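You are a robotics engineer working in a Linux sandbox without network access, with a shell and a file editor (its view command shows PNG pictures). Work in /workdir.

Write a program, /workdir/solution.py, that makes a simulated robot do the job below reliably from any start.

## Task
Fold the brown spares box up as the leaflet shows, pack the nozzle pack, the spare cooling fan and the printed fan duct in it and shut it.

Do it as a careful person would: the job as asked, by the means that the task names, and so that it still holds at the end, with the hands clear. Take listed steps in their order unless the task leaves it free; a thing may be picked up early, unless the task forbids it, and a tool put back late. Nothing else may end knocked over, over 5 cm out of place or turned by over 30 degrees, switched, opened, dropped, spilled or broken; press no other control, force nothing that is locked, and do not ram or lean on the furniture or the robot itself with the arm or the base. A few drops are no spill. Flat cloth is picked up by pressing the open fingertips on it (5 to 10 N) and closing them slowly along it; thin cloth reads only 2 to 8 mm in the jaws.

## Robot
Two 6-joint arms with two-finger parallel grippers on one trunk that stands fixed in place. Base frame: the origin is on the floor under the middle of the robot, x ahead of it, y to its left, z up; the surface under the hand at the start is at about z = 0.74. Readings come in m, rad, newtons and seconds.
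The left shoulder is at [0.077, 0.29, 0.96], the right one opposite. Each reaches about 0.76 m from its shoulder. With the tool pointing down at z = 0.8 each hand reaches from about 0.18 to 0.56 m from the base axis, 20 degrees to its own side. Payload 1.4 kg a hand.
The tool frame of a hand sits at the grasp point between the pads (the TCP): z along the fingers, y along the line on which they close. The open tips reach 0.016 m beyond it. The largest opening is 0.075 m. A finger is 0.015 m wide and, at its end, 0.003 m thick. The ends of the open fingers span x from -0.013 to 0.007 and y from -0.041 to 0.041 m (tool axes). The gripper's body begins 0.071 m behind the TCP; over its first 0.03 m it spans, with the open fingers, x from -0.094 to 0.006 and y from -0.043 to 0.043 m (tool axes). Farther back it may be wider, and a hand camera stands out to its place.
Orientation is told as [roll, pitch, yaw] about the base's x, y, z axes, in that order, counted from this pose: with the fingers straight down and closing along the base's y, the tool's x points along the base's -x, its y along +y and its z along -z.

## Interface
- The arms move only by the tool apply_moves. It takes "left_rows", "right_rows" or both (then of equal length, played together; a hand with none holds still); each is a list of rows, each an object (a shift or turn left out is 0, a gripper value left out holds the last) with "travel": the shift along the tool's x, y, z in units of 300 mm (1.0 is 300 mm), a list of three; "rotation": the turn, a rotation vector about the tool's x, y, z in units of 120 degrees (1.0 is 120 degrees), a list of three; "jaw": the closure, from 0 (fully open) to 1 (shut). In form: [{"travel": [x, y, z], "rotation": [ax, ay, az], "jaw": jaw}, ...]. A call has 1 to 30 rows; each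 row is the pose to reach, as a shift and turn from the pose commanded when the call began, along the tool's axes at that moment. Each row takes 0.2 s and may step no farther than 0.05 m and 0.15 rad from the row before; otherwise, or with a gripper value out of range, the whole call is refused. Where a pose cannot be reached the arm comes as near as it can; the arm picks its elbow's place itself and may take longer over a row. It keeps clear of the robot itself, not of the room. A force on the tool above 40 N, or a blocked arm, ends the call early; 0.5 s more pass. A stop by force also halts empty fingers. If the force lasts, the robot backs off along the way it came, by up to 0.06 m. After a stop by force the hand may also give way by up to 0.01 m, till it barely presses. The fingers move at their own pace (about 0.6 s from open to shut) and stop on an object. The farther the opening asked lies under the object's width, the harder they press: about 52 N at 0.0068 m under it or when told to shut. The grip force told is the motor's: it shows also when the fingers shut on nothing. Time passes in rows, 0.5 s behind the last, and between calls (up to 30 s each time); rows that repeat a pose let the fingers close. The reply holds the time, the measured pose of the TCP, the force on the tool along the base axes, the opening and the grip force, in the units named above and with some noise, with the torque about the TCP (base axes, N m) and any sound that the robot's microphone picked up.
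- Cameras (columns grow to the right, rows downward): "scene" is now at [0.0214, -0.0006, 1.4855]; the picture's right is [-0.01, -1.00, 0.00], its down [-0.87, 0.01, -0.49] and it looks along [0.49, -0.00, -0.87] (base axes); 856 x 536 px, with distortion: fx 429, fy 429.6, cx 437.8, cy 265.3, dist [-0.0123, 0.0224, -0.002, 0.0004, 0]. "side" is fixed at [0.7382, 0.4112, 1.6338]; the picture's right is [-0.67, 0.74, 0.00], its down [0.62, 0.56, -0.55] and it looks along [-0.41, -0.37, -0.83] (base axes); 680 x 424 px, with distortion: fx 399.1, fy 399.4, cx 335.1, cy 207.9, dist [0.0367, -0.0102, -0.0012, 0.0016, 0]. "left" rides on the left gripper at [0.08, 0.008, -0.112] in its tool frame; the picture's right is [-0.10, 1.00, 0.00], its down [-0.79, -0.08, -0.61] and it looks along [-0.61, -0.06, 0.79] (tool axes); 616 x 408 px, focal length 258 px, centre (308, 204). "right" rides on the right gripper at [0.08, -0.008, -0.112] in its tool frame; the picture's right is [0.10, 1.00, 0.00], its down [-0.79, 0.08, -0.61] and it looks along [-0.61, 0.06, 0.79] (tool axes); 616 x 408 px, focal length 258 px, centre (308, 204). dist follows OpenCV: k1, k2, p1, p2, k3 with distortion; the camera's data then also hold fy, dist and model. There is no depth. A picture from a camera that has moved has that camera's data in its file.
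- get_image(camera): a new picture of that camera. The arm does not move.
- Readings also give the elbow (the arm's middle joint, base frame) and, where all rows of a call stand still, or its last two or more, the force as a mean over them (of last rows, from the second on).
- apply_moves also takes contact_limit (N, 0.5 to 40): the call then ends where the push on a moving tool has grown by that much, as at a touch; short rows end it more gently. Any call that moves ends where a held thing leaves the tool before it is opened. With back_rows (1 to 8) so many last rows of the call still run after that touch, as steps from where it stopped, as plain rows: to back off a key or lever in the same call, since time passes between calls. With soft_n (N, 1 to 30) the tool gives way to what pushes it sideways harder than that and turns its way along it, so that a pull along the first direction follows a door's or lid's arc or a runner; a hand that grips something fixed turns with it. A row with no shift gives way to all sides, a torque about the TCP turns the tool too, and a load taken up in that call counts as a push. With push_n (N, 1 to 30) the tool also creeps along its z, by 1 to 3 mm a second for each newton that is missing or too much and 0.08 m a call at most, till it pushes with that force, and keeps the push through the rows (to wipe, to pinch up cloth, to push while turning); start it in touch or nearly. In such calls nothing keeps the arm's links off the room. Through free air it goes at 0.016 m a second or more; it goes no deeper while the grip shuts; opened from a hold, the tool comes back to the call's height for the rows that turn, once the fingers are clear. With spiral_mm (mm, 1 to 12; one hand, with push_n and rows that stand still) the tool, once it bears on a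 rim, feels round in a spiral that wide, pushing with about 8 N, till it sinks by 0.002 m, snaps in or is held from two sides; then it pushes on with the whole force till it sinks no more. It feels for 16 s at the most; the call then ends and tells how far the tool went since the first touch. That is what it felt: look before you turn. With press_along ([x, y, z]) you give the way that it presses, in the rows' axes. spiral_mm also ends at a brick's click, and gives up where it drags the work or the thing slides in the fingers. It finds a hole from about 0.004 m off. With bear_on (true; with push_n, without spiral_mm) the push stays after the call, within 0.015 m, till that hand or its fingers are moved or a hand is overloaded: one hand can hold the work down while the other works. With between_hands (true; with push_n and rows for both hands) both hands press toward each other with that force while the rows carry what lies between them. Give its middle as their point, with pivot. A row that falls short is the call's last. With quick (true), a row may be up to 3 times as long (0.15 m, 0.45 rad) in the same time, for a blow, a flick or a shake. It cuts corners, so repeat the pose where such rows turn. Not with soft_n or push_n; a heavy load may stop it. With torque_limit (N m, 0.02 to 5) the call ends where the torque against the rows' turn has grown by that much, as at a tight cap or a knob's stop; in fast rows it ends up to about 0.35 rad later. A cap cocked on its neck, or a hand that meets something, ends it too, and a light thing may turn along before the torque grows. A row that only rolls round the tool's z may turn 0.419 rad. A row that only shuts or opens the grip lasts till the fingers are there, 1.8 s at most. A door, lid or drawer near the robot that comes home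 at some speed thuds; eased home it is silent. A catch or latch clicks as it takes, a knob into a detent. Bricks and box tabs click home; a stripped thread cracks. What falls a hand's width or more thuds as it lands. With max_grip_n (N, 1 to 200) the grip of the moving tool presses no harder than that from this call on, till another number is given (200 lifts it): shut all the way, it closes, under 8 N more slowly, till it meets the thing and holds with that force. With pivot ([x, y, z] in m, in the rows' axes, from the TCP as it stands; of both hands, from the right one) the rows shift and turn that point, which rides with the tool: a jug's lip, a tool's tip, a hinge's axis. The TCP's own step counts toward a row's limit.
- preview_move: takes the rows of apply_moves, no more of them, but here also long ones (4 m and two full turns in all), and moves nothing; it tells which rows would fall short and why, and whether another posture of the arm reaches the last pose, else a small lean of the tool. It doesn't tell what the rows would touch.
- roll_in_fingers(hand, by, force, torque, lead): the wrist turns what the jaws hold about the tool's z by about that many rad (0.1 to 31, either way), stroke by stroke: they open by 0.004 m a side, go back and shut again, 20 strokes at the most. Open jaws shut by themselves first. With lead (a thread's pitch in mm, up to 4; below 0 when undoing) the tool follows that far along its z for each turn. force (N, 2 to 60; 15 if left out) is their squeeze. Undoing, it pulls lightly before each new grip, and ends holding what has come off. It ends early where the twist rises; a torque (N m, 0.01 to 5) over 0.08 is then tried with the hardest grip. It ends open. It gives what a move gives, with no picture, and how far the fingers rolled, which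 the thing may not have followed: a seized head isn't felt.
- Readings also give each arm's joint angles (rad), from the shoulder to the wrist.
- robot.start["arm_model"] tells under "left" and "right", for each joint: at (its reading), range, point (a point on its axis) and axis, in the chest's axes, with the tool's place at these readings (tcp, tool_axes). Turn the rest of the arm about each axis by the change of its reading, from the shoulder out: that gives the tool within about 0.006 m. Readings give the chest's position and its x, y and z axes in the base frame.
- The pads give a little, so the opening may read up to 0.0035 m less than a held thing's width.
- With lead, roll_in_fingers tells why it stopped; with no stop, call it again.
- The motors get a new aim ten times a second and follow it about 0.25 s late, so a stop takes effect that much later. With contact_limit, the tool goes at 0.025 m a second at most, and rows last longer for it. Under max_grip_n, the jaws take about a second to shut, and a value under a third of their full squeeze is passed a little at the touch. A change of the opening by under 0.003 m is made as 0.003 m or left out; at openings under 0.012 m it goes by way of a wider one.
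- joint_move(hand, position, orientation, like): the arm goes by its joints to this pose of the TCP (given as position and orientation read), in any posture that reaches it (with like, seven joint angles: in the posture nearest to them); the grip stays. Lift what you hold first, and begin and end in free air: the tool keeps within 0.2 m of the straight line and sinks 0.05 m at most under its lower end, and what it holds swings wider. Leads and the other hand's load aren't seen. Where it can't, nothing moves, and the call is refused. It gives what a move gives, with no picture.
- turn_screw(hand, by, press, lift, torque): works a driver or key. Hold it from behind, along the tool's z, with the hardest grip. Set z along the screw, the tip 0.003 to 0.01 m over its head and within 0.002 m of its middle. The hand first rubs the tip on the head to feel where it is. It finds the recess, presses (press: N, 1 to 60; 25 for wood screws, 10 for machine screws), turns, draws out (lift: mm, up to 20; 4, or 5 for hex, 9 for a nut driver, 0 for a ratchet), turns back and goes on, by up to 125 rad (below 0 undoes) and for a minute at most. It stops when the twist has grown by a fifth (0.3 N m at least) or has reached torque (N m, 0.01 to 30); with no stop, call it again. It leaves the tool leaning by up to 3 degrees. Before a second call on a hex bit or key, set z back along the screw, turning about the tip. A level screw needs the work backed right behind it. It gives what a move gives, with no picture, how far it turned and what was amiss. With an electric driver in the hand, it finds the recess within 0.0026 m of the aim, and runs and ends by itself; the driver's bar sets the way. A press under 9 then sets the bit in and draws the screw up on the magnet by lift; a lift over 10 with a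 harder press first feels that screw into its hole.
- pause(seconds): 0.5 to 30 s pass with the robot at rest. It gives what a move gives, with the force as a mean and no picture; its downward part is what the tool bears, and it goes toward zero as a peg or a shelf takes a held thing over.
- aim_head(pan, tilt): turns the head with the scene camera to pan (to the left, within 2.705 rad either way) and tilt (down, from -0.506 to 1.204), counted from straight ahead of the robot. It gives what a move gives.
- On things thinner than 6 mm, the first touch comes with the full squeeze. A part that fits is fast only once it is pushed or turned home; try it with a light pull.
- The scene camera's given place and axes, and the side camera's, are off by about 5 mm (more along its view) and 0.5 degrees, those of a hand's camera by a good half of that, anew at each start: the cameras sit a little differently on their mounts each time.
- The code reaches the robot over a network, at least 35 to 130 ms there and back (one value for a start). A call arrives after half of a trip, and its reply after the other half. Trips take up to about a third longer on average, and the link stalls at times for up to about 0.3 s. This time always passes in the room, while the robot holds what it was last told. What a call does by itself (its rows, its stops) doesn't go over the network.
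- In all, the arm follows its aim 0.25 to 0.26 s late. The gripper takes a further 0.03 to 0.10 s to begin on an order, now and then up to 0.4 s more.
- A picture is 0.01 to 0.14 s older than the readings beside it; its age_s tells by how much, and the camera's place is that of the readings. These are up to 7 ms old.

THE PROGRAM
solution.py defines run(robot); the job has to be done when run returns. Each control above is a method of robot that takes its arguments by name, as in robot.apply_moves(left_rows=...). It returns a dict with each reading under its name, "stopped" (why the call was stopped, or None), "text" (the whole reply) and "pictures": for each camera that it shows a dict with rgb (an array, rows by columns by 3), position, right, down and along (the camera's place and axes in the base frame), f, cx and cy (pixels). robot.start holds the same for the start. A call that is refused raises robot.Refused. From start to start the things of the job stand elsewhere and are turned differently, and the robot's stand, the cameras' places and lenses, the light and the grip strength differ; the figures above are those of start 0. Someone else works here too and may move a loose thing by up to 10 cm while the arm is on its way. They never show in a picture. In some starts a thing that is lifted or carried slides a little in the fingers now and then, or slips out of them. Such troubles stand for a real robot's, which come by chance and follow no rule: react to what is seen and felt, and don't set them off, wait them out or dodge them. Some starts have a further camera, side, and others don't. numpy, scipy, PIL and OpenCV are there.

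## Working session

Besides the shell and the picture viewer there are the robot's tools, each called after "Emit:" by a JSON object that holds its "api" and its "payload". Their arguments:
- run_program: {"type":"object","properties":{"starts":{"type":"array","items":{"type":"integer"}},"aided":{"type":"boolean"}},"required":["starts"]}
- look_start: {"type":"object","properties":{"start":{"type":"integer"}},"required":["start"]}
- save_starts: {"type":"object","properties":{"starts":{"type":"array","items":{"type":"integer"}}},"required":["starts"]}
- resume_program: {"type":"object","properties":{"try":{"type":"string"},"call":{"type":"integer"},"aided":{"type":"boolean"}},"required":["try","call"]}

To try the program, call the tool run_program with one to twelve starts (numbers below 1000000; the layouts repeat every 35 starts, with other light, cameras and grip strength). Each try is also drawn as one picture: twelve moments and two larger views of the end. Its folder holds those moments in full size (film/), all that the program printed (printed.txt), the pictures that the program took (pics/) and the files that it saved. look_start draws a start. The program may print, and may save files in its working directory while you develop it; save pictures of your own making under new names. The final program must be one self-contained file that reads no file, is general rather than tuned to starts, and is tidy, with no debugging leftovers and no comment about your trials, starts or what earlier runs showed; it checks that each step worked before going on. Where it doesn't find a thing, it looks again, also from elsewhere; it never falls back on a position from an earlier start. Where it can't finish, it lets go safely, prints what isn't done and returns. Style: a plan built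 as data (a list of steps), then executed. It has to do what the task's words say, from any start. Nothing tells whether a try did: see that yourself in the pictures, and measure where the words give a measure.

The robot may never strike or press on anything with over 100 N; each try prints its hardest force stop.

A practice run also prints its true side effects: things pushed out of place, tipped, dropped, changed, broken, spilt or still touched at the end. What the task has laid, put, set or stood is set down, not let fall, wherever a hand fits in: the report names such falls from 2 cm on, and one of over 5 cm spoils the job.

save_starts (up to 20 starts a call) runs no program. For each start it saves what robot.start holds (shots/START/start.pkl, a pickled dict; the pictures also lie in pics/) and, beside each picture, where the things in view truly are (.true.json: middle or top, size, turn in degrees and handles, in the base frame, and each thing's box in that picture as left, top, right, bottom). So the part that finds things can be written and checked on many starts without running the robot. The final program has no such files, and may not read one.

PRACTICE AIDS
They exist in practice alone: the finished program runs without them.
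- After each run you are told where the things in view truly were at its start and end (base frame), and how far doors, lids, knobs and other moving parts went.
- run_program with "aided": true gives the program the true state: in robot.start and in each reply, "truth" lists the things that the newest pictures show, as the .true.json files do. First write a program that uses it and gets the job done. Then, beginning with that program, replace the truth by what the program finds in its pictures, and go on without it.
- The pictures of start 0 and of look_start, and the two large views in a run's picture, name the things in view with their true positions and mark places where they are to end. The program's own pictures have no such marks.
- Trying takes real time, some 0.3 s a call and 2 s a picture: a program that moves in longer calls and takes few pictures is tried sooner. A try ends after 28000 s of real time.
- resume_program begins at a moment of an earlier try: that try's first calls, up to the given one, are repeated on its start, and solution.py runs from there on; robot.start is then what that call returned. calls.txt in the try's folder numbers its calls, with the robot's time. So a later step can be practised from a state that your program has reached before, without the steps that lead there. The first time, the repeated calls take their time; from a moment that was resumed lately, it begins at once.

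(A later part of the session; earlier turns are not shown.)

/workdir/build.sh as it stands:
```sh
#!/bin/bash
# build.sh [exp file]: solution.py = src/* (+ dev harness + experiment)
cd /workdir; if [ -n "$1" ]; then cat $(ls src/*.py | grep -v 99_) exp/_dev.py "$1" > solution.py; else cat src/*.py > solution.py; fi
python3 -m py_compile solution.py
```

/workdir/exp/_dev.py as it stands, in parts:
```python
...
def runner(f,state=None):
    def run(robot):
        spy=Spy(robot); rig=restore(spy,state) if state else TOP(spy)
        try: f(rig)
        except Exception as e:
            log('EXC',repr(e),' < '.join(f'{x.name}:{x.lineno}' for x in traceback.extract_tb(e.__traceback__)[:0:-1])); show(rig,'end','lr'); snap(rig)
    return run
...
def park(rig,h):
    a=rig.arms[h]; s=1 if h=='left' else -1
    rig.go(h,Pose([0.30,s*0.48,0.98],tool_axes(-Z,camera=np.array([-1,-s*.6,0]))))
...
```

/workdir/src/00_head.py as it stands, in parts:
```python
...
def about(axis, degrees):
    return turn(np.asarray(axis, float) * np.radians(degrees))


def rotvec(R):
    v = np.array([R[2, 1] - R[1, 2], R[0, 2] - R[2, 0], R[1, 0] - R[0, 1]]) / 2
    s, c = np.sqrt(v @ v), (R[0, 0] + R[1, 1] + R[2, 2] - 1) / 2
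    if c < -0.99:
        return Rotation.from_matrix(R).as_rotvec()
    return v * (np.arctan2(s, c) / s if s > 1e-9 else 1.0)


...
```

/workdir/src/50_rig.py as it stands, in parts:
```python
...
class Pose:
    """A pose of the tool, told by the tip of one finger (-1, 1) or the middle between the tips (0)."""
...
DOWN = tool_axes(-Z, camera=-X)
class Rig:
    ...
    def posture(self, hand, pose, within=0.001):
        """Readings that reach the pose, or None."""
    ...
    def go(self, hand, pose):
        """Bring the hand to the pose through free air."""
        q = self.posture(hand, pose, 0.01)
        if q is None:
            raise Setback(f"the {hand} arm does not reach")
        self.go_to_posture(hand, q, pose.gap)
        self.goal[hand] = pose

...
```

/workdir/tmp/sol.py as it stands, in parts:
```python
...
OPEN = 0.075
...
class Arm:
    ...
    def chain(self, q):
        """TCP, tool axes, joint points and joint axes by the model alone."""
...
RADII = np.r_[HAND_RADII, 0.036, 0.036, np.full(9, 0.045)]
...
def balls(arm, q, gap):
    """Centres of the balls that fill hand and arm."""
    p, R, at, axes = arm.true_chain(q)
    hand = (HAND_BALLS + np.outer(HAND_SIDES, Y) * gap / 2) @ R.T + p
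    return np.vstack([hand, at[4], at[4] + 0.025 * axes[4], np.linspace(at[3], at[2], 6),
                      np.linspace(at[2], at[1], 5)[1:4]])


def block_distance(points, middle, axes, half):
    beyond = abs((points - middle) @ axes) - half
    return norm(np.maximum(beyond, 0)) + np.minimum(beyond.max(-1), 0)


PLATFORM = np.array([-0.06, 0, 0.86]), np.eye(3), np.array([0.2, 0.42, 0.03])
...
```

```bash
cd /workdir && cat exp/e8.py && ./build.sh exp/e8.py && cat src/30_vision.py src/40_belief.py src/45_room.py src/47_find.py
```

```text
run=runner(lambda rig:steps(rig))
# ---------------------------------------------------------------- pictures

class Camera:
    def __init__(self, picture):
        self.p = np.array(picture["position"], float)
        self.R = squared_up([picture["right"], picture["down"], picture["along"]])
        self.told = self.p, self.R
        self.f = np.array([picture["f"], picture.get("fy", picture["f"])])
        self.centre = np.array([picture["cx"], picture["cy"]]) - 0.5
        self.dist = np.array(picture.get("dist", np.zeros(5)), float)
        self.image = cv2.GaussianBlur(np.asarray(picture["rgb"], np.float32), (0, 0), 0.6)
        self.size = np.array(self.image.shape[1::-1])

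    def project(self, points):
        local = (points - self.p) @ self.R
        depth = np.maximum(local[..., 2], 1e-3)
        x, y = local[..., 0] / depth, local[..., 1] / depth
        k1, k2, p1, p2, k3 = self.dist
        r2 = np.minimum(x * x + y * y, 3)
        swell = 1 + k1 * r2 + k2 * r2 ** 2 + k3 * r2 ** 3
        return np.stack([x * swell + 2 * p1 * x * y + p2 * (r2 + 2 * x * x),
                         y * swell + p1 * (r2 + 2 * y * y) + 2 * p2 * x * y], -1) * self.f + self.centre

    def sees(self, points, border=4):
        uv = self.project(points)
        ahead = (points - self.p) @ self.R[:, 2] > np.maximum(0.03, 0.45 * norm(points - self.p))
        return ahead & (uv > border).all(-1) & (uv < self.size - 1 - border).all(-1)

    def rays(self, uv):
        matrix = np.array([[self.f[0], 0, self.centre[0]], [0, self.f[1], self.centre[1]], [0, 0, 1]])
        flat = cv2.undistortPoints(np.array(uv, float).reshape(-1, 1, 2), matrix, self.dist).reshape(-1, 2)
        return np.c_[flat, np.ones(len(flat))] @ self.R.T

    def colours(self, uv):
        uv = uv.astype(np.float32)
        return cv2.remap(self.image, uv[..., 0], uv[..., 1], cv2.INTER_LINEAR, borderMode=cv2.BORDER_REPLICATE)

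    def across(self, points, along, out):
        """For edge points: pixel, outward normal in the picture, and pixels outward per metre moved."""
        uv = self.project(points)
        tangent = self.project(points + along * 0.001) - uv
        normal = unit(np.stack([tangent[:, 1], -tangent[:, 0]], 1))
        scale = ((self.project(points + out * 0.001) - uv) * normal).sum(1)[:, None] * 1000
        return uv, normal * np.sign(scale), out * abs(scale)

    def profiles(self, uv, normal, reach):
        steps = np.arange(-reach, reach + 1.0)
        return steps, self.colours(uv[:, None] + normal[:, None] * steps[:, None])


def warmth(rgb):
    """About 0.26 on card, 0 on grey things and below that on the mat, in light and shade alike."""
    return (2 * rgb[..., 0] - rgb[..., 1] - rgb[..., 2]) / (rgb.sum(-1) + 20)


def best_peaks(steps, slope, score, radius, least):
    """Offset of the best peak of slope in each profile; nan where there is none."""
    peak = np.pad((slope[:, 1:-1] >= slope[:, :-2]) & (slope[:, 1:-1] > slope[:, 2:]), ((0, 0), (1, 1)))
    score = score * peak * (abs(steps) <= radius[:, None])
    k = (score * np.exp(-0.5 * (steps / radius[:, None]) ** 2)).argmax(1).clip(1, len(steps) - 2)
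    i = np.arange(len(k))
    before, top, after = slope[i, k - 1], slope[i, k], slope[i, k + 1]
    fine = np.clip(0.5 * (before - after) / np.minimum(before - 2 * top + after, -1e-6), -1, 1)
    return np.where(score[i, k] > least, steps[k] + fine, np.nan)


class Edges:
    """The box's edges that a camera should see."""

    def __init__(self, camera, box, hidden=None):
        turns, shifts = box.turns[EDGE_PANEL], box.shifts[EDGE_PANEL]
        eye = np.einsum("nij,ni->nj", turns, camera.p - shifts)
        face = np.sign(eye[:, 2]) * np.where(((eye - EDGE_POINT) * EDGE_NORMAL).sum(1) > 0, -1, 1)
        points = np.einsum("nij,nj->ni", turns, EDGE_POINT + face[:, None] * Z * CARD / 2) + shifts
        normals = np.einsum("nij,nj->ni", turns, EDGE_NORMAL)
        along = np.cross(turns[:, :, 2], normals)
        out = np.cross(unit(points - camera.p), along)
        k = np.flatnonzero(camera.sees(points) & (norm(out) > 0.3))
        if hidden is not None:
            k = k[~hidden(camera.p, points[k])]
        points, along, out, distance = points[k], along[k], unit(out[k]), norm(points[k] - camera.p)
        outward = 0.004 * normals[k] + face[k, None] * turns[k, :, 2] * CARD / 2
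        out *= np.sign((outward * out).sum(1))[:, None]
        pixel = out * (distance / camera.f[0])[:, None]
        _, near = box.cast(camera.p, points - 1.5 * pixel, EDGE_PANEL[k])
        behind, beyond = box.cast(camera.p, points + 3 * pixel)
        level = abs((box.turns[behind, :, 2] * turns[k, :, 2]).sum(1)) > 0.9
        keep = (np.minimum(near, beyond) > 1 - 0.003 / distance) & ~(level & (abs(beyond - 1) * distance < 0.012))
        self.camera, self.panel, self.on_card = camera, EDGE_PANEL[k[keep]], behind[keep] >= 0
        self.points = points[keep]
        self.uv, self.normal, self.pull = camera.across(points[keep], along[keep], out[keep])

    def strengths(self, reach):
        steps, rgb = self.camera.profiles(self.uv, self.normal, reach + 4)
        light, warm = rgb.sum(-1), warmth(rgb)
        inside, outside = (warm[:, :-6] + warm[:, 1:-5]) / 2, (warm[:, 6:] + warm[:, 5:-1]) / 2
        tint = 2 * rgb[..., 0] - rgb[..., 1] - rgb[..., 2]
        fade, shade = tint[:, 2:-4] - tint[:, 4:-2], abs(light[:, 2:-4] - light[:, 4:-2])
        finger = (light[:, 6:] < 0.45 * light[:, :-6]) & (outside > -0.05)
        card = (inside > 0.13) & (inside < 0.42)
        against_room = np.where(card & (outside < 0.09) & ~finger, fade / (light[:, :-6] + 60), 0)
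        against_card = np.where(card & (outside > 0.13), shade / (light[:, :-6] + light[:, 6:] + 60), 0)
        on_card = self.on_card[:, None]
        return steps[3:-3], np.where(on_card, shade, fade), np.where(on_card, against_card, against_room)

    def offsets(self, radius):
        """How many pixels farther out each edge is found; nan where it is not."""
        return best_peaks(*self.strengths(int(radius.max())), radius, 0.025)


FINGER_LINE = np.array([(7, 6.6, -8), (7, 2.7, 15), (6.6, 0, 15.7), (-5, 0, 16), (-14, 0, 6)]) / 1000


def finger_edges(gap):
    """Points and directions along the outline of both fingertips, in the tool frame."""
    points, along = [], []
    for side in (-1, 1):
        line = (FINGER_LINE + Y * gap / 2) * [1, side, 1]
        for j, (a, b) in enumerate(zip(line, line[1:])):
            for share in [0.5] * 4 if j == 1 else np.linspace(0.2, 0.85, 5):
                points.append(a + (b - a) * share)
                along.append(unit(b - a) * side)
    return np.array(points), np.array(along)


# ---------------------------------------------------------------- what is known of box, arms and cameras

def layout():
    sizes = [("box", 6), ("creases", len(NAMES)), ("scene", 6)]
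    sizes += [((hand, name), 6) for hand in HANDS for name in ERRORS]
    ends = np.cumsum([size for _, size in sizes])
    return {key: slice(end - size, end) for (key, size), end in zip(sizes, ends)}, ends[-1]


SLOT, STATES = layout()


class Belief:
    """A Kalman filter over the box's pose and creases and the errors of arms and cameras."""

    def __init__(self, arms):
        self.arms = arms
        self.box = Box([0.4, 0, TABLE + CARD / 2], np.eye(3), np.zeros(len(NAMES)))
        self.P = np.eye(STATES) * 1e-12
        self.forget_scene()
        for hand in HANDS:
            for name, spread in ERRORS.items():
                self.doubt(SLOT[hand, name], spread)
        self.seen_at = {hand: arms[hand].q.copy() for hand in HANDS}

    def doubt(self, slot, spread):
        """Forget these states but for the given spread."""
        self.P[slot, :] = self.P[:, slot] = 0
        self.P[slot, slot] = np.diag(np.square(spread) + 1e-12)

    def forget_scene(self):
        self.scene = np.zeros(6)
        self.doubt(SLOT["scene"], [0.005, 0.005, 0.007, 0.009, 0.009, 0.009])

    def place(self, x, y, yaw, shift=0.008, twist=2.0):
        """The box lies on the table about here."""
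        self.box = Box([x, y, TABLE + CARD / 2], about(Z, yaw), self.box.angles)
        self.doubt(SLOT["box"], [shift, shift, 0.0003, 0.002, 0.002, np.radians(twist)])

    def loosen(self, shift, twist):
        """The box may have slid this far (m, degrees)."""
        self.P[SLOT["box"], SLOT["box"]] += np.diag([shift, shift, 0, 0, 0, np.radians(twist)]) ** 2

    def expect(self, spread, **degrees):
        self.box = self.box.folded(**degrees)
        for name in degrees:
            i = SLOT["creases"].start + INDEX[name]
            self.doubt(slice(i, i + 1), [np.radians(spread)])

    def spread(self, name):
        i = SLOT["creases"].start + INDEX[name]
        return np.degrees(np.sqrt(self.P[i, i]))

    def snapshot(self):
        return self.box, self.scene, {hand: dict(arm.errors) for hand, arm in self.arms.items()}

    def shift_from(self, snapshot, dx):
        box, scene, errors = snapshot
        move = dx[SLOT["box"]]
        self.box = Box(box.p + move[:3], turn(move[3:]) @ box.R, box.angles + dx[SLOT["creases"]])
        self.scene = scene + dx[SLOT["scene"]]
        for hand, arm in self.arms.items():
            arm.errors = {name: errors[hand][name] + dx[SLOT[hand, name]] for name in ERRORS}

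    def fade_play(self, hand):
        """What a picture told of an arm's play holds only near that posture."""
        arm, slot = self.arms[hand], SLOT[hand, "play"]
        kept = 0.9 * np.exp(-norm(arm.q - self.seen_at[hand]) / 0.3)
        self.P[slot, :] *= kept
        self.P[:, slot] *= kept
        self.P[slot, slot] += np.diag(ERRORS["play"] ** 2) * (1 - kept ** 2)
        arm.errors["play"] = arm.errors["play"] * kept
        self.seen_at[hand] = arm.q.copy()

    def set_camera(self, camera, name):
        """Put the camera where it truly is; return how it moves with each state."""
        J = np.zeros((6, STATES))
        if name not in HANDS:
            camera.p, camera.R = camera.told[0] + self.scene[:3], turn(self.scene[3:]) @ camera.told[1]
            J[:, SLOT["scene"]] = np.eye(6)
            return J
        arm = self.arms[name]
        p, R, points, axes = arm.true_chain(arm.q, arm.aim)
        mount = arm.errors["mount"]
        camera.p, camera.R = p + R @ (arm.eye + mount[:3]), R @ turn(mount[3:]) @ arm.eye_axes
        joints = arm.jacobian(camera.p, points, axes)
        J[:, SLOT[name, "zero"]] = J[:, SLOT[name, "play"]] = joints
        J[:, SLOT[name, "flex"]] = joints * arm.load(arm.q, arm.aim)
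        J[:, SLOT[name, "mount"]] = np.kron(np.eye(2), R)
        J[:, SLOT[name, "foot"]] = np.block([[np.eye(3), -skew(camera.p - points[0])], [np.zeros((3, 3)), np.eye(3)]])
        return J

    def box_rows(self, edges, camera_moves):
        """Pixels that each edge point moves outward per unit of each state."""
        box, pull, points = self.box, edges.pull, edges.points
        H = -np.c_[pull, np.cross(points - edges.camera.p, pull)] @ camera_moves
        H[:, SLOT["box"]] += np.c_[pull, np.cross(points - box.p, pull)]
        for i in range(1, len(NAMES)):
            pivot, axis = box.turns[i] @ PIVOT[i] + box.shifts[i], box.turns[i] @ AXIS[i]
            H[:, SLOT["creases"].start + i] = np.cross(points - pivot, pull) @ axis * CARRIES[i, edges.panel]
        return H

    def refine(self, measure, radii):
        """Fit the states to what measure(radius, P) finds, searching ever more narrowly."""
        start, dx, P = self.snapshot(), np.zeros(STATES), self.P
        prior = np.linalg.inv(self.P)
        for radius in radii:
            H, offsets, noise, searched = measure(radius, self.P)
            found = np.isfinite(offsets)
            H, offsets, noise, step = H[found], offsets[found], noise[found], np.zeros(STATES)
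            for _ in range(5):
                weight = 1 / (1 + ((offsets - H @ step) / np.maximum(0.7, searched[found] / 4)) ** 2) / noise ** 2
                P = np.linalg.inv(H.T * weight @ H + prior)
                step = P @ (H.T * weight @ offsets - prior @ dx)
            dx = dx + step
            self.shift_from(start, dx)
        self.P = (P + P.T) / 2

    def see_box(self, camera, name, hidden=None):
        """Take in a picture; return the box's edges and which of them are where they should be."""
        def measure(radius, P):
            camera_moves = self.set_camera(camera, name)
            edges = Edges(camera, self.box, hidden)
            if len(edges.uv) == 0:
                return np.zeros((0, STATES)), np.zeros(0), np.zeros(0), np.zeros(0)
            H = self.box_rows(edges, camera_moves)
            searched = np.clip(2.5 * np.sqrt((H @ P * H).sum(1)), 3, radius)
            return H, edges.offsets(searched), np.where(edges.on_card, 2.0, 1.0), searched

        self.refine(measure, (40, 28, 20, 14, 9, 6, 4, 3, 3) if name in HANDS else (12, 9, 6, 4, 3, 3))
        self.set_camera(camera, name)
        edges = Edges(camera, self.box, hidden)
        return edges, abs(edges.offsets(np.full(len(edges.uv), 3))) < 1.5 if len(edges.uv) else np.zeros(0, bool)

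    def see_best(self, camera, name, guesses, hidden):
        """Take in a picture under that one of several guesses which it bears out best."""
        start, P, results = self.snapshot(), self.P, []
        for guess in guesses:
            self.shift_from(start, np.zeros(STATES))
            self.P = P.copy()
            guess()
            edges, fits = self.see_box(camera, name, hidden)
            results.append((fits.sum() - 0.5 * (~fits).sum(), self.snapshot(), self.P, edges, fits))
        _, best, self.P, edges, fits = max(results, key=lambda result: result[0])
        self.shift_from(best, np.zeros(STATES))
        return edges, fits

    def see_fingers(self, camera, hand):
        """The open fingertips show how the hand's camera sits on its mount."""
        arm = self.arms[hand]
        tips, along = finger_edges(arm.gap)

        def measure(radius, _):
            self.set_camera(camera, hand)
            p, R = arm.pose()
            points = tips @ R.T + p
            uv, normal, pull = camera.across(points, along @ R.T, unit(np.cross(points - camera.p, along @ R.T)))
            steps, rgb = camera.profiles(uv, normal, radius + 2)
            light, searched = rgb.sum(-1), np.full(len(uv), radius)
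            slope = light[:, 2:] - light[:, :-2]
            H = np.zeros((len(uv), STATES))
            H[:, SLOT[hand, "mount"]] = -np.c_[pull @ R, np.cross(points - camera.p, pull) @ R]
            offsets = best_peaks(steps[1:-1], slope, slope / (light[:, :-2] + 60), searched, 0.2)
            return H, offsets, np.full(len(uv), 0.8), searched

        self.refine(measure, (14, 9, 5, 3, 3))


# ---------------------------------------------------------------- keeping clear

def hand_balls():
    """Balls that fill the hand: centre with the jaws shut, side that it opens to, radius."""
    rows = []
    for depth in (0.0015, 0.007, 0.013, 0.020, 0.027, 0.035, 0.044, 0.054, 0.064, 0.074):
        r = np.interp(depth, (0, 0.026, 0.046, 0.066), (0.003, 0.007, 0.015, 0.024)) / 2
        for x in np.linspace(0.007 - r, r - 0.005 - 0.93 * depth, 2 + int(depth / 0.016)):
            rows += [(x, side * r, REACH - depth, side, r) for side in (-1, 1)]
    rows += [(x, y, -0.087, 0, 0.017) for x in (-0.079, -0.056, -0.032, -0.009) for y in (-0.03, 0, 0.03)]
    rows += [(-0.044, 0, -0.115, 0, 0.033), (-0.044, 0, -0.15, 0, 0.033)]
    rows += [(0.08, 0, -0.112, 0, 0.022), (0.045, 0, -0.122, 0, 0.012), (0.015, 0, -0.122, 0, 0.012)]
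    rows = np.array(rows)
    return rows[:, :3], rows[:, 3], rows[:, 4]


HAND_BALLS, HAND_SIDES, HAND_RADII = hand_balls()
RADII = np.r_[HAND_RADII, 0.036, 0.036, np.full(9, 0.045)]
FINGER_BALLS = np.r_[HAND_SIDES != 0, np.zeros(11, bool)]


def balls(arm, q, gap):
    """Centres of the balls that fill hand and arm."""
    p, R, at, axes = arm.true_chain(q)
    hand = (HAND_BALLS + np.outer(HAND_SIDES, Y) * gap / 2) @ R.T + p
    return np.vstack([hand, at[4], at[4] + 0.025 * axes[4], np.linspace(at[3], at[2], 6),
                      np.linspace(at[2], at[1], 5)[1:4]])


def block_distance(points, middle, axes, half):
    beyond = abs((points - middle) @ axes) - half
    return norm(np.maximum(beyond, 0)) + np.minimum(beyond.max(-1), 0)


PLATFORM = np.array([-0.06, 0, 0.86]), np.eye(3), np.array([0.2, 0.42, 0.03])
LEAFLET_SIZE, LEAFLET_LEAN = np.array([0.006, 0.42, 0.297]), 30


def leaflet_block(x, y, yaw):
    """The leaflet, from the middle of its foot."""
    axes = about(Z, yaw) @ about(Y, LEAFLET_LEAN)
    return np.array([x, y, TABLE]) + axes[:, 2] * LEAFLET_SIZE[2] / 2, axes, LEAFLET_SIZE / 2


class Room:
    """What the arms have to keep clear of."""

    def __init__(self, arms):
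        self.arms, self.blocks = arms, {"platform": PLATFORM}
        self.dice = np.random.default_rng(0)

    def clearance(self, hand, q, gap, box=None, other=None):
        """Least room round the arm; without a box, the fingers may touch the table."""
        points = balls(self.arms[hand], q, gap)
        room = points[:, 2] - TABLE + (FINGER_BALLS if box is None else 0)
        for block in self.blocks.values():
            room = np.minimum(room, block_distance(points, *block))
        if box is not None:
            room = np.minimum(room, box.distance(points))
        if other is not None:
            room = np.minimum(room, (norm(points[:, None] - other) - RADII).min(1) - 0.015)
        return (room - RADII).min()

    def route(self, hand, first, last, gap, box, other, margin=0.025):
        """Postures that lead from first to last through free air."""
        arm = self.arms[hand]
        ends = [self.clearance(hand, q, gap, box, other) - 0.002 for q in (first, last)]

        def free(a, b):
            for share in self.dice.permutation(np.linspace(0, 1, int(abs(b - a).max() / 0.03) + 2)):
                q = a + (b - a) * share
                wanted = min(margin, *(room + 0.03 * abs(q - end).max() for room, end in zip(ends, (first, last))))
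                if self.clearance(hand, q, gap, box, other) < wanted:
                    return False
            return True

        def raised(q, lift):
            p, R = arm.true_chain(q)[:2]
            return arm.solve(p + lift, R, q)[0]

        if free(first, last):
            return [last]
        for attempt in range(60):
            lifts = Z * (0.04 + 0.02 * min(attempt, 6)) + self.dice.normal(size=(2, 3)) * 0.05 * (attempt > 4)
            a, b = raised(first, lifts[0]), raised(last, lifts[1])
            middle = raised((a + b) / 2, Z * 0.05 + self.dice.normal(size=3) * 0.06) if attempt > 15 else (a + b) / 2
            if free(first, a) and free(b, last) and free(a, middle) and free(middle, b):
                return [a, middle, b, last]
        raise Setback(f"the {hand} arm finds no free way")

    def hides(self, eye, points):
        """Which points an arm hides from the eye."""
        hidden = np.zeros(len(points), bool)
        length = norm(points - eye)
        rays = (points - eye) / length[:, None]
        for arm in self.arms.values():
            centres = balls(arm, arm.q, arm.gap) - eye
            ahead = rays @ centres.T
            inside = norm(centres) ** 2 - ahead ** 2 < (1.2 * RADII + 0.004) ** 2
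            hidden |= (inside & (ahead > RADII) & (ahead < length[:, None]) & (norm(centres) > 1.6 * RADII)
                       & (norm(centres) > 0.045)).any(1)
        return hidden


# ---------------------------------------------------------------- finding things

def prism(outline, heights):
    """Corners (m) of an upright solid on this outline (mm)."""
    foot = np.c_[outline, np.zeros(len(outline))]
    return np.vstack([foot, foot + np.outer(np.broadcast_to(heights, len(foot)), Z)]) / 1000


def cuboid(length, width, height):
    return prism(whole([(length / 2, -width / 2), (length / 2, width / 2)]), height)


BOARD = cuboid(120, 290, 9)
PACK, FAN, DUCT = "nozzle pack", "cooling fan", "fan duct"
SPARES = {PACK: cuboid(58, 38, 18), FAN: cuboid(40, 40, 20),
          DUCT: prism(whole([(21, -22), (14, 8), (14, 22)]), (5, 20, 20, 20, 20, 5))}
ALIKE = {PACK: 180, FAN: 90, DUCT: 360}       # degrees of turn after which a spare looks the same


def block_round(solid, foot, yaw):
    return foot + Z * solid[:, 2].max() / 2, about(Z, yaw), np.ptp(solid, axis=0) / 2


class TopView:
    """A picture laid flat on a level plane, round a middle point."""

    def __init__(self, camera, middle, reach, pitch, hidden):
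        self.eye, self.middle, self.pitch = camera.p, np.array(middle, float), pitch
        xs, ys = (np.arange(-r, r, pitch) for r in np.broadcast_to(reach, 2))
        self.points = middle + np.stack(np.broadcast_arrays(xs[:, None], ys, 0.0), -1)
        self.rgb = camera.colours(camera.project(self.points))
        covered = [hidden(camera.p, rows.reshape(-1, 3)) for rows in np.array_split(self.points, 8)]
        self.seen = camera.sees(self.points) & ~np.concatenate(covered).reshape(self.rgb.shape[:2])
        self.warmth, self.light = warmth(self.rgb), self.rgb.sum(-1)

    def brush(self, radius):
        return cv2.getStructuringElement(cv2.MORPH_ELLIPSE, (2 * int(radius / self.pitch) + 1,) * 2)

    def shows_card(self):
        return (self.warmth > 0.13) & (self.warmth < 0.45)

    def shows_mat(self):
        red, green, blue = np.moveaxis(self.rgb, -1, 0)
        return self.seen & (green > 1.25 * red + 4) & (green > 1.05 * blue)

    def shows(self, spare):
        """Where the colours of a spare are: the duct is orange, the fan black, the pack blue round a white label."""
        red, green, blue = np.moveaxis(self.rgb, -1, 0)
        usual = np.percentile(self.light[self.seen], 60) if self.seen.any() else 0
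        bluish = self.seen & (blue > 1.35 * red + 8) & (blue > 1.1 * green)
        if spare == DUCT:
            return self.warmth > 0.46
        if spare == FAN:
            shown = self.seen & (self.light < 0.42 * usual) & ~bluish & (abs(self.warmth) < 0.3)
        else:
            label = (self.light > 1.2 * usual) & (self.warmth < 0.12)
            shown = bluish | label & (cv2.dilate(bluish.astype(np.uint8), self.brush(0.03)) > 0)
        return cv2.morphologyEx(shown.astype(np.uint8), cv2.MORPH_CLOSE, self.brush(0.012)) > 0

    def find(self, shown, solids, yaws, band, allowed=True):
        """Where a thing of these solids covers what is shown best, with none of it in a band around.

        Returns the fit (1 at best), the thing's foot and its yaw.
        """
        def shadow(points):
            rays = points + self.middle - self.eye
            return (self.eye - self.middle + rays * (self.middle - self.eye)[2] / rays[:, 2:])[:, 1::-1] / self.pitch

        best = -1, self.middle, 0
        for yaw in yaws:
            outlines = [shadow(solid @ about(Z, yaw).T) for solid in solids]
            half = int(abs(np.vstack(outlines)).max() + band / self.pitch) + 2
            inside = np.zeros((2 * half + 1,) * 2, np.uint8)
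            for outline in outlines:
                cv2.fillConvexPoly(inside, cv2.convexHull(np.int32((outline + half) * 16)), 1, shift=4)
            around = cv2.dilate(inside, self.brush(band)) - inside
            pattern = (inside / inside.sum() - around / around.sum()).astype(np.float32) / 2
            evidence = np.pad(np.where(shown, 1, -1) * self.seen, half).astype(np.float32)
            fit = np.where(allowed, cv2.matchTemplate(evidence, pattern, cv2.TM_CCORR), -1)
            if fit.max() > best[0]:
                peak = self.points.reshape(-1, 3)[fit.argmax()]
                plateau = (fit > fit.max() - 0.005) & (norm(self.points - peak) < 0.01)
                best = fit.max(), self.points[plateau].mean(0), yaw
        return best


def find_leaflet(camera, near, hidden):
    """Contrast of the best-fitting leaflet outline, and the middle and yaw of its foot."""
    shares = np.linspace(-0.9, 0.9, 12)[:, None]
    sides = [(Y, Z), (Y, -Z), (Z, Y), (Z, -Y)]
    border = np.vstack([(shares * along + out) * LEAFLET_SIZE / 2 for along, out in sides])
    outward = np.repeat([out for _, out in sides], len(shares), 0)
    best = 0, (near[0] + 0.2, near[1], 0.0)
    for step, counts, offset in ((0.012, (12, 20, 8), 0.012), (0.004, (5, 5, 5), 0.005)):
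        (x, y, yaw), best = best[1], (0, best[1])
        dx, dy, turns = (np.arange(-n, n + 1) * step for n in counts)
        shifts = np.array(list(product(dx, dy, [0])))
        for turned in yaw + 330 * turns:
            middle, axes, _ = leaflet_block(x, y, turned)
            inside, outside = (camera.colours(camera.project(middle + shifts[:, None] + rim @ axes.T))[..., 0]
                               for rim in (border - offset * outward, border + offset * outward))
            contrast = np.clip((inside - outside) / (inside + outside + 20), -0.1, 0.12)
            score = (contrast * ~hidden(camera.p, middle + border @ axes.T)).mean(1)
            if score.max() > best[0]:
                best = score.max(), (*(shifts[score.argmax(), :2] + (x, y)), turned)
    return best
```

Emit:
{"api": "run_program", "payload": {"starts": [0], "aided": true}}

```text
start 0: the program ran to its end; ended at 120 s after 81 calls; force stops 0; side effects: none; picture: runs/061_start0/film.png
truly, at the start (base frame, m): brown spares box middle [0.389, 0.134, 0.741], turned -5.0 degrees; nozzle pack middle [0.34, -0.228, 0.758], turned 111.0 degrees; brown spares box inside top [0.389, 0.136, 0.743], turned -5.0 degrees; spare cooling fan middle [0.499, -0.167, 0.759], turned 111.0 degrees; printed fan duct middle [0.42, -0.198, 0.759], turned 111.0 degrees; spares order board middle [0.424, -0.196, 0.744], turned 111.0 degrees; brown spares box left side middle [0.278, 0.144, 0.741], turned to -0.0 degrees (shut 90.0, open 0.0); brown spares box left front ear middle [0.27, 0.049, 0.741], turned to -0.0 degrees (shut 90.0, open 0.0); brown spares box left back ear middle [0.286, 0.237, 0.741], turned to 0.0 degrees (shut 90.0, open 0.0); brown spares box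 front wall middle [0.381, 0.041, 0.741], turned to -0.0 degrees (shut 90.0, open 0.0); brown spares box back wall middle [0.397, 0.228, 0.741], turned to -0.0 degrees (shut 90.0, open 0.0); brown spares box inner wall middle [0.376, -0.014, 0.741], turned to 0.0 degrees (shut 90.0, open 0.0); brown spares box wall top middle [0.379, 0.013, 0.741], turned to -0.0 degrees (shut 90.0, open 0.0); brown spares box left lid wing middle [0.305, 0.327, 0.741], turned to 0.0 degrees (shut 90.0, open 0.0); brown spares box right side middle [0.5, 0.125, 0.741], turned to -0.0 degrees (shut 90.0, open 0.0); brown spares box lid middle [0.404, 0.316, 0.741], turned to -0.0 degrees (shut 90.0, open 0.0)
truly, at the end (base frame, m): brown spares box middle [0.353, 0.153, 0.742], turned -9.0 degrees; nozzle pack middle [0.34, -0.228, 0.758], turned 111.0 degrees; brown spares box inside top [0.354, 0.155, 0.743], turned -9.0 degrees; spare cooling fan middle [0.499, -0.167, 0.759], turned 111.0 degrees; printed fan duct middle [0.42, -0.198, 0.759], turned 111.0 degrees; brown spares box lid flap middle [0.397, 0.416, 0.741], turned to -0.0 degrees (shut 90.0, open 0.0); brown spares box left lid wing middle [0.285, 0.352, 0.742], turned to 0.0 degrees (shut 90.0, open 0.0); brown spares box lid middle [0.383, 0.333, 0.742], turned to 0.0 degrees (shut 90.0, open 0.0); brown spares box left back ear middle [0.261, 0.263, 0.752], turned to 0.0 degrees (shut 90.0, open 0.0); brown spares box right lid wing middle [0.483, 0.32, 0.742], turned to 0.0 degrees (shut 90.0, open 0.0); brown spares box back wall middle [0.369, 0.246, 0.742], turned to -0.0 degrees (shut 90.0, open 0.0); brown spares box left side middle [0.246, 0.171, 0.752], turned to 25.4 degrees (shut 90.0, open 0.0);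 spares order board middle [0.424, -0.196, 0.744], turned 111.0 degrees; brown spares box right back ear middle [0.478, 0.227, 0.742], turned to 0.0 degrees (shut 90.0, open 0.0); yellow towel middle [0.625, 0.639, 0.765], its own corners [[0.655, 0.739, 0.748], [0.555, 0.658, 0.741], [0.599, 0.518, 0.743], [0.674, 0.686, 0.755]], 20% lying open
truly, parts that move: brown spares box left side turns from 90 (shut) to 0 (open) degrees: -0 at the start, -0 to 49.2 on the way, 25.4 at the end; brown spares box left front ear turns from 90 (shut) to 0 (open) degrees: -0 at the start, -0 to -0 on the way, 0 at the end; brown spares box left back ear turns from 90 (shut) to 0 (open) degrees: 0 at the start, 0 to 0 on the way, 0 at the end; brown spares box front wall turns from 90 (shut) to 0 (open) degrees: -0 at the start, -0 to -0 on the way, 0 at the end; brown spares box back wall turns from 90 (shut) to 0 (open) degrees: -0 at the start, -0 to -0 on the way, -0 at the end; brown spares box inner wall turns from 90 (shut) to 0 (open) degrees: 0 at the start, 0 to 0 on the way, 0 at the end; brown spares box wall top turns from 90 (shut) to 0 (open) degrees: -0 at the start, -0 to -0 on the way, 0 at the end; brown spares box left lid wing turns from 90 (shut) to 0 (open) degrees: 0 at the start, 0 to 0 on the way, 0 at the end
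raise one side: a move ended early: out of reach
raise one side: the left arm does not reach the sideL
raise one side: the left arm does not reach the sideL
raise one side: the left arm does not reach the sideL
raise one side: the left arm does not reach the sideL
```

```bash
cd /workdir && cat runs/061_start0/log.txt | cut -c1-220; cat runs/061_start0/calls.txt | sed -n 28,50p | cut -c1-250
```

```text
-- 0 find the things @0
  box 0.95 388,128,740 -4
    look 5 s 352/362  
  room 0.110 0.586,0.168,7.920 board 0.81 430,-202,740 111 edge 0.199
  spare nozzle pack 0.68 345,-234,749 120
  spare cooling fan 0.79 508,-172,749 36
  spare fan duct 0.92 428,-202,749 108
== mark 0 call 6 t=7
-- 1 gauge the left arm @6
    look 8 l 187/190 8,-3,1 
    look 10 l 118/122 1,0,3 
    look 12 l 121/150 -1,-0,1 
    look 14 l 185/206 0,0,0 
    look 16 l 171/193 0,-1,0 
    look 18 l 238/268 0,-1,-1 
== mark 1 call 19 t=33
-- 2 look again @19
  box 0.97 389,131,740 -4
    look 23 s 351/362  
  room 0.108 0.581,0.167,9.240 board 0.81 428,-198,740 111 edge 0.191
  spare nozzle pack 0.67 341,-232,749 120
  spare cooling fan 0.82 503,-169,749 24
  spare fan duct 0.92 424,-200,749 108
== mark 2 call 24 t=35
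-- 3 raise one side @24
  pinch sideL start 0 inset 3 25 -1 0 45 [50. 45. 50.]
    look 26 l 116/152 -2,0,-1 
 28 bite l:-90,23,0 e -7,-2,-1 dR -0,1,-0 F -4,1,21 g50/12 | box -3,4,-0 y-1 t0 
 29 bent l:-92,26,5 e -9,1,4 dR 0,2,-0 F -2,0,22 g46/5 | box -2,4,-0 y-1 t0 sideL=49
 31 off l:-84,23,66 e -0,-2,1 dR -0,0,-0 F 0,0,-1 g61/0 | box -2,3,1 y-1 t0 sideL=25
    look 32 l 204/235 3,1,-0 
  pinch sideL start 26 inset 19 0 -1 0 45 [146.  45.  11.]
    look 34 l 135/172 -1,-0,0 
    >> 35 left hand out of reach, approached as far as the arm can: row 17 (row 17: the arm would meet the robot's body; short by 0.003 m and 0.017 rad)
!! SETBACK a move ended early: out of reach play < follow < pinch < raise_panel < raise_first_side
 35 at l:-115,3,-2 e 0,0,0 dR 0,0,0 F -0,-3,23 g75/0 | r:-41,-619,237 e -1,-5,-2 dR -1,0,-0 F 1,-0,-0 g75/0 | box -1,5,-0 y-1 t0 
  box 0.94 351,149,740 -8
    look 43 s 342/417  
  room 0.115 0.581,0.169,9.240 board 0.80 426,-200,740 111 edge 0.191
  spare nozzle pack 0.68 341,-232,749 120
  spare cooling fan 0.81 503,-169,749 24
  spare fan duct 0.92 424,-200,749 108
!! SETBACK the left arm does not reach the sideL plan_pinch < pinch < raise_panel < raise_first_side
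 47 at l:-104,319,237 e -1,1,-1 dR -0,1,0 F 2,2,1 g75/0 | r:45,-632,237 e 0,-1,-2 dR 0,0,-0 F 2,-1,-1 g75/0 | box -0,3,1 y-0 t0 
  box 0.95 353,149,740 -8
  refound {'wingR': 40} 320.0 310.5
    look 54 s 335/446  wingR=36/0
  room 0.116 0.581,0.169,9.240 board 0.80 426,-200,740 111 edge 0.191
  spare nozzle pack 0.68 341,-232,749 120
  spare cooling fan 0.79 503,-169,749 24
  spare fan duct 0.92 424,-200,749 108
!! SETBACK the left arm does not reach the sideL plan_pinch < pinch < raise_panel < raise_first_side
 58 at l:-104,319,238 e -1,1,-0 dR 0,0,0 F 1,2,1 g75/0 | r:44,-631,238 e -0,-1,-1 dR 0,-0,-0 F 2,-1,1 g75/0 | box -0,4,1 y-0 t0 
  box 0.94 353,149,740 -8
  refound {'wingR': 40} 315.5 308.0
    look 65 s 331/446  wingR=35/0
  room 0.116 0.581,0.170,9.240 board 0.80 426,-200,740 111 edge 0.191
  spare nozzle pack 0.68 342,-232,749 120
  spare cooling fan 0.78 504,-169,749 40
  spare fan duct 0.92 424,-200,749 108
!! SETBACK the left arm does not reach the sideL plan_pinch < pinch < raise_panel < raise_first_side
 69 at l:-103,319,239 e -0,0,1 dR -0,0,0 F 0,1,0 g75/0 | r:44,-630,239 e 1,0,0 dR 0,-0,0 F 3,-1,2 g75/0 | box -0,3,1 y-0 t0 
  box 0.94 353,150,740 -8
  refound {'wingR': 40} 320.0 311.0
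    look 76 s 338/446  wingR=35/0
  room 0.115 0.581,0.170,9.240 board 0.80 426,-200,740 111 edge 0.191
  spare nozzle pack 0.68 342,-232,749 120
  spare cooling fan 0.82 503,-169,749 24
  spare fan duct 0.91 424,-200,749 108
!! SETBACK the left arm does not reach the sideL plan_pinch < pinch < raise_panel < raise_first_side
 80 at l:-103,319,238 e -1,0,-1 dR -0,0,0 F 1,1,1 g75/0 | r:43,-631,238 e 0,-1,0 dR -0,-0,0 F 0,-1,0 g75/0 | box -0,3,1 y-0 t0 
EXC RuntimeError('too many setbacks') setback_log:2120 < carry_out:2005 < steps:2125 < <lambda>:2128
 80 end l:-103,319,238 e -1,0,-1 dR -0,0,0 F 1,1,1 g75/0 | r:43,-631,238 e 0,-1,0 dR -0,-0,0 F 0,-1,0 g75/0 | box -0,3,1 y-0 t0 
28 47.0 s apply_moves
29 50.7 s apply_moves
30 61.3 s pause
31 66.1 s apply_moves
32 66.2 s get_image
33 69.1 s apply_moves
34 69.2 s get_image
35 73.3 s apply_moves
36 79.8 s apply_moves
37 80.8 s apply_moves
38 85.9 s apply_moves
39 86.8 s joint_move
40 87.6 s apply_moves
41 87.7 s get_image
42 88.0 s get_image
43 89.5 s get_image
44 89.7 s get_image
45 90.2 s get_image
46 90.8 s get_image
47 91.5 s get_image
48 94.0 s apply_moves
49 95.0 s apply_moves
50 95.8 s apply_moves
```

View /workdir/runs/061_start0/film.png

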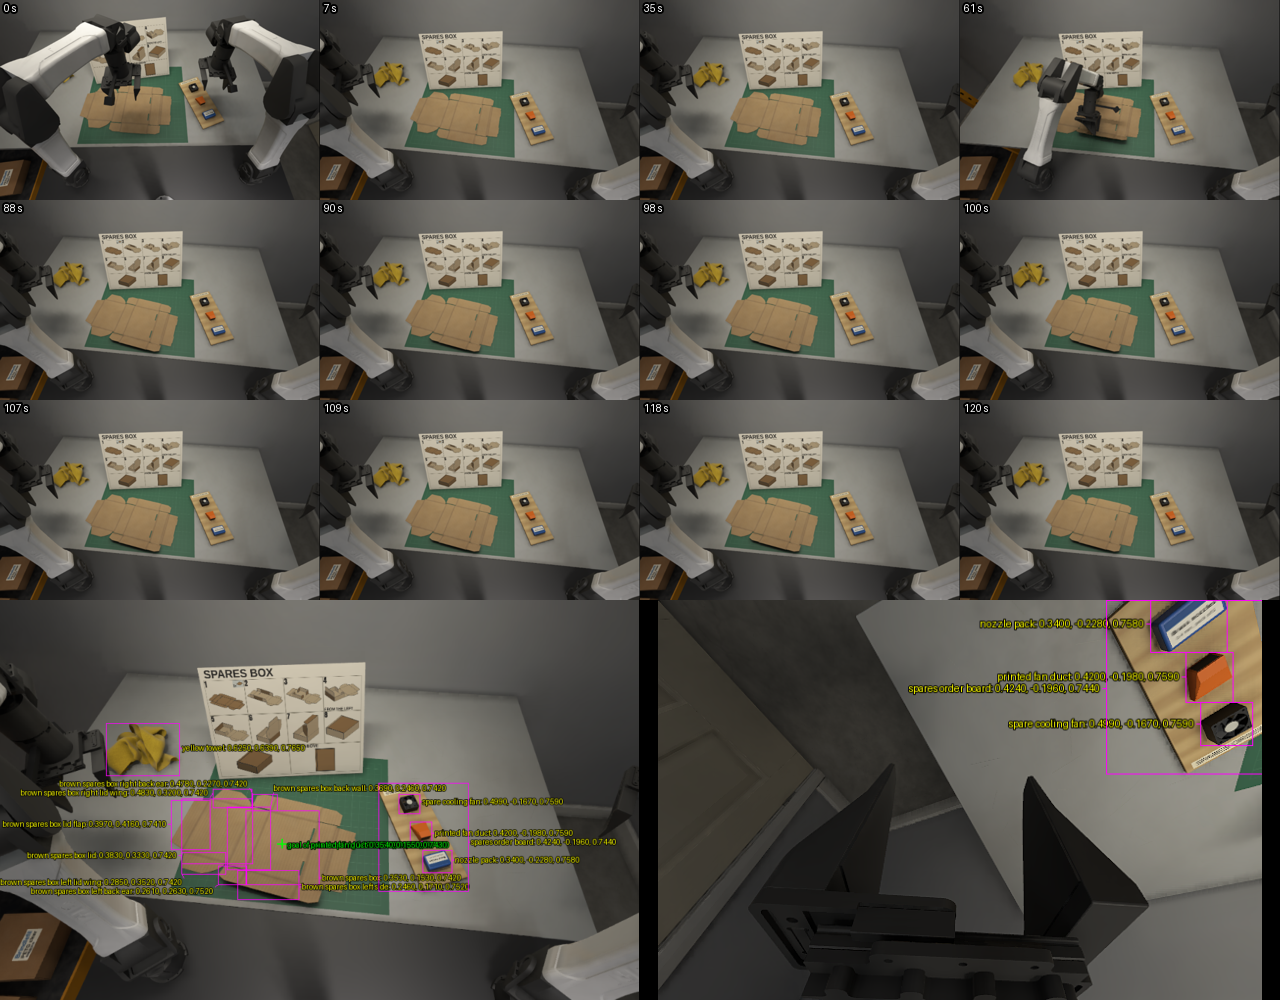

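```bash
cd /workdir && cat dev/dry.py; sed -n 1,40p tmp/g1.py
```

```text
"""dry run: kinematics only. usage: from dry import *; rig=dry('028:R') or dry(start=5)"""
import sys,pickle,json,glob,shutil,os,time
shutil.copy('/workdir/solution.py','/workdir/tmp/sol.py'); sys.path.insert(0,'/workdir/tmp')
import sol
from sol import *
def _play(self,paths,**k):
    for h,p in paths.items():
        a=self.arms[h]; a.rows(self.paced(h,p)); a.q=a.wanted.copy(); a.aim=a.q.copy(); a.gap=max(p[-1][1],0.03 if getattr(self,'carrying',None) else 0.002); a.told=a.chain(a.q)[:2]
Rig.play=_play; Rig.look=lambda s,n,g=(lambda:None,):(g[0](),None); Rig.wait=lambda s,t:None
sol.cheat=lambda *a:None; sol.log=lambda *a:print(*a); sol.trace=lambda *a:None; sol.snap=lambda *a:None; sol.mark=lambda *a:None; sol.show=lambda *a:None
def truth(s):
    T={}
    for f in glob.glob(f'/workdir/shots/{s}/pics/*.true.json'):
        d=json.load(open(f))
        for t in (d if isinstance(d,list) else d.get('things',d)):
            n=TRUTH.get(t['name'].replace('brown spares box','').strip())
            if n: T[n]=t
    return T
def dry(state=None,start=0):
    class R: pass
    R.start=pickle.load(open(f'/workdir/shots/{start}/start.pkl','rb')); R.truth=truth(start); R.fresh={}; R.n=0; R.t=0
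    if state: return restore(R,state)
    rig=TOP(R); t=R.truth['box']; rig.belief.place(*t['centre'][:2],t['yaw']); return rig
import sys; sys.path.insert(0,'dev')
from dry import *
import io,contextlib,re
def _gauge(s,hand,name,low,high): s.belief.expect(1,**{name:high}); return high
Rig.gauge=_gauge
def fake_spare(s,name,*a): s.room.blocks[name]=block_round(SPARES[name],*s.spares[name]); return True
Surveyor.find_spare=fake_spare; Rig.picture=lambda s,n:None
def setup(x,y,yaw):
    rig=dry(start=0); rig.belief.place(x,y,yaw); rig.table_edge=x-.135
    rig.room.blocks.update(leaflet=leaflet_block(x+.2,.2,0),board=block_round(BOARD,np.array([.5,-.2,TABLE]),0)); rig.park(); return rig
if __name__=='__main__':
  for x,y,yaw in eval(sys.argv[1]):
    rig=setup(x,y,yaw); o=f'{x} {y} {yaw}:'; t=time.time(); buf=io.StringIO()
    for k,(label,act,*args) in enumerate(PLAN):
        if k<4 or act in (Job.lay_box,Job.pack): continue
        try:
            with contextlib.redirect_stdout(buf): act(rig,*args)
        except Setback as e:
            o+=f' [{k} {str(e)[4:]}]'
            rig.belief.expect(1,**{4:dict(sideL=88),5:dict(sideR=88),6:dict(inner=52),7:dict(fearL=90),8:dict(fearR=90),9:dict(bearR=90),10:dict(bearL=90),11:dict(inner=93),12:dict(front=53),16:dict(front=90,top=90,inner=90),17:dict(flap=55),18:dict(wingL=95),19:dict(wingR=95),20:dict(back=31),21:dict(back=47,lid=20)}.get(k,{}))
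            for h in HANDS:
                q=rig.posture(h,Pose((0.3,.48*(1 if h=='left' else -1),.98),DOWN)); rig.swing(h,[q],.075)
    L=buf.getvalue().splitlines()
    o+=f" pinches {sum('pinch' in l for l in L)} bends {sum('bend' in l for l in L)} "+' '.join(l.split()[0]+'='+l.split()[-1][:4] for l in L if l.split()[0] in ('pin','staple','press','back','sweep'))
    print(o,f'{time.time()-t:.0f}s',flush=True)
```

```bash
cd /workdir && cat > exp/b1.py <<'E'
def f(rig):
    rig.park(); rng=np.random.default_rng(1); out=[]
    for hand in ('left',):
        arm=rig.arms[hand]
        rig.go(hand,Pose((0.33,0.2,0.9),DOWN))
        while len(out)<400:
            R=about(Z,rng.choice([0,90,-90,-45,45])+rng.uniform(-15,15))@about(X,rng.uniform(-45,45))@about(Y,rng.uniform(-30,10))@DOWN
            pose=Pose((rng.uniform(.2,.36),rng.uniform(.05,.35),rng.uniform(.6,.76)),R)
            q=rig.posture(hand,pose)
            if q is None: continue
            B=balls(arm,q,OPEN); d=(block_distance(B,*PLATFORM)-RADII)
            if d.min()>0.07 or d.min()<-0.01: continue
            p,R=arm.chain(q)[:2]; o,ax=arm.aim_pose
            r=rig.robot.r.preview_move(left_rows=[{"travel":(ax.T@(p-o)/0.3).tolist(),"rotation":(rotvec(ax.T@R)/np.radians(120)).tolist(),"jaw":0.0}])
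            out.append((q,B,r['text']))
    pickle.dump(out,open('body.pkl','wb'))
run=runner(f)
E
./build.sh exp/b1.py
```

```text
(no output)
```

Emit:
{"api": "run_program", "payload": {"starts": [0]}}

```text
start 0: the program ran to its end; ended at 41 s after 403 calls; force stops 0; side effects: none; picture: runs/062_start0/film.png
truly, at the start (base frame, m): brown spares box middle [0.389, 0.134, 0.741], turned -5.0 degrees; nozzle pack middle [0.34, -0.228, 0.758], turned 111.0 degrees; brown spares box inside top [0.389, 0.136, 0.743], turned -5.0 degrees; spare cooling fan middle [0.499, -0.167, 0.759], turned 111.0 degrees; printed fan duct middle [0.42, -0.198, 0.759], turned 111.0 degrees; spares order board middle [0.424, -0.196, 0.744], turned 111.0 degrees; brown spares box left side middle [0.278, 0.144, 0.741], turned to -0.0 degrees (shut 90.0, open 0.0); brown spares box left front ear middle [0.27, 0.049, 0.741], turned to -0.0 degrees (shut 90.0, open 0.0); brown spares box left back ear middle [0.286, 0.237, 0.741], turned to 0.0 degrees (shut 90.0, open 0.0); brown spares box front wall middle [0.381, 0.041, 0.741], turned to -0.0 degrees (shut 90.0, open 0.0); brown spares box back wall middle [0.397, 0.228, 0.741], turned to -0.0 degrees (shut 90.0, open 0.0); brown spares box inner wall middle [0.376, -0.014, 0.741], turned to 0.0 degrees (shut 90.0, open 0.0); brown spares box wall top middle [0.379, 0.013, 0.741], turned to -0.0 degrees (shut 90.0, open 0.0); brown spares box left lid wing middle [0.305, 0.327, 0.741], turned to 0.0 degrees (shut 90.0, open 0.0); brown spares box right side middle [0.5, 0.125, 0.741], turned to -0.0 degrees (shut 90.0, open 0.0); brown spares box lid middle [0.404, 0.316, 0.741], turned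 to -0.0 degrees (shut 90.0, open 0.0)
truly, at the end (base frame, m): brown spares box middle [0.389, 0.134, 0.741], turned -5.0 degrees; nozzle pack middle [0.34, -0.228, 0.758], turned 111.0 degrees; brown spares box inside top [0.389, 0.136, 0.743], turned -5.0 degrees; spare cooling fan middle [0.499, -0.167, 0.759], turned 111.0 degrees; printed fan duct middle [0.42, -0.198, 0.759], turned 111.0 degrees; brown spares box left back ear middle [0.286, 0.237, 0.741], turned to 0.0 degrees (shut 90.0, open 0.0); brown spares box back wall middle [0.397, 0.228, 0.741], turned to -0.0 degrees (shut 90.0, open 0.0); brown spares box left side middle [0.278, 0.144, 0.741], turned to -0.0 degrees (shut 90.0, open 0.0); brown spares box left lid wing middle [0.305, 0.327, 0.741], turned to 0.0 degrees (shut 90.0, open 0.0); brown spares box lid middle [0.404, 0.316, 0.741], turned to -0.0 degrees (shut 90.0, open 0.0); brown spares box left front ear middle [0.27, 0.049, 0.741], turned to -0.0 degrees (shut 90.0, open 0.0); brown spares box front wall middle [0.381, 0.041, 0.741], turned to -0.0 degrees (shut 90.0, open 0.0); brown spares box right back ear middle [0.507, 0.218, 0.741], turned to 0.0 degrees (shut 90.0, open 0.0); brown spares box right side middle [0.5, 0.125, 0.741], turned to -0.0 degrees (shut 90.0, open 0.0); brown spares box wall top middle [0.379, 0.013, 0.741], turned to -0.0 degrees (shut 90.0, open 0.0); brown spares box right lid wing middle [0.505, 0.31, 0.741], turned to 0.0 degrees (shut 90.0, open 0.0)
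truly, parts that move: brown spares box left side turns from 90 (shut) to 0 (open) degrees: -0 at the start, -0 to -0 on the way, -0 at the end; brown spares box left front ear turns from 90 (shut) to 0 (open) degrees: -0 at the start, -0 to -0 on the way, -0 at the end; brown spares box left back ear turns from 90 (shut) to 0 (open) degrees: 0 at the start, 0 to 0 on the way, 0 at the end; brown spares box front wall turns from 90 (shut) to 0 (open) degrees: -0 at the start, -0 to -0 on the way, -0 at the end; brown spares box back wall turns from 90 (shut) to 0 (open) degrees: -0 at the start, -0 to -0 on the way, -0 at the end; brown spares box inner wall turns from 90 (shut) to 0 (open) degrees: 0 at the start, 0 to 0 on the way, 0 at the end; brown spares box wall top turns from 90 (shut) to 0 (open) degrees: -0 at the start, -0 to -0 on the way, -0 at the end; brown spares box left lid wing turns from 90 (shut) to 0 (open) degrees: 0 at the start, 0 to 0 on the way, 0 at the end
```

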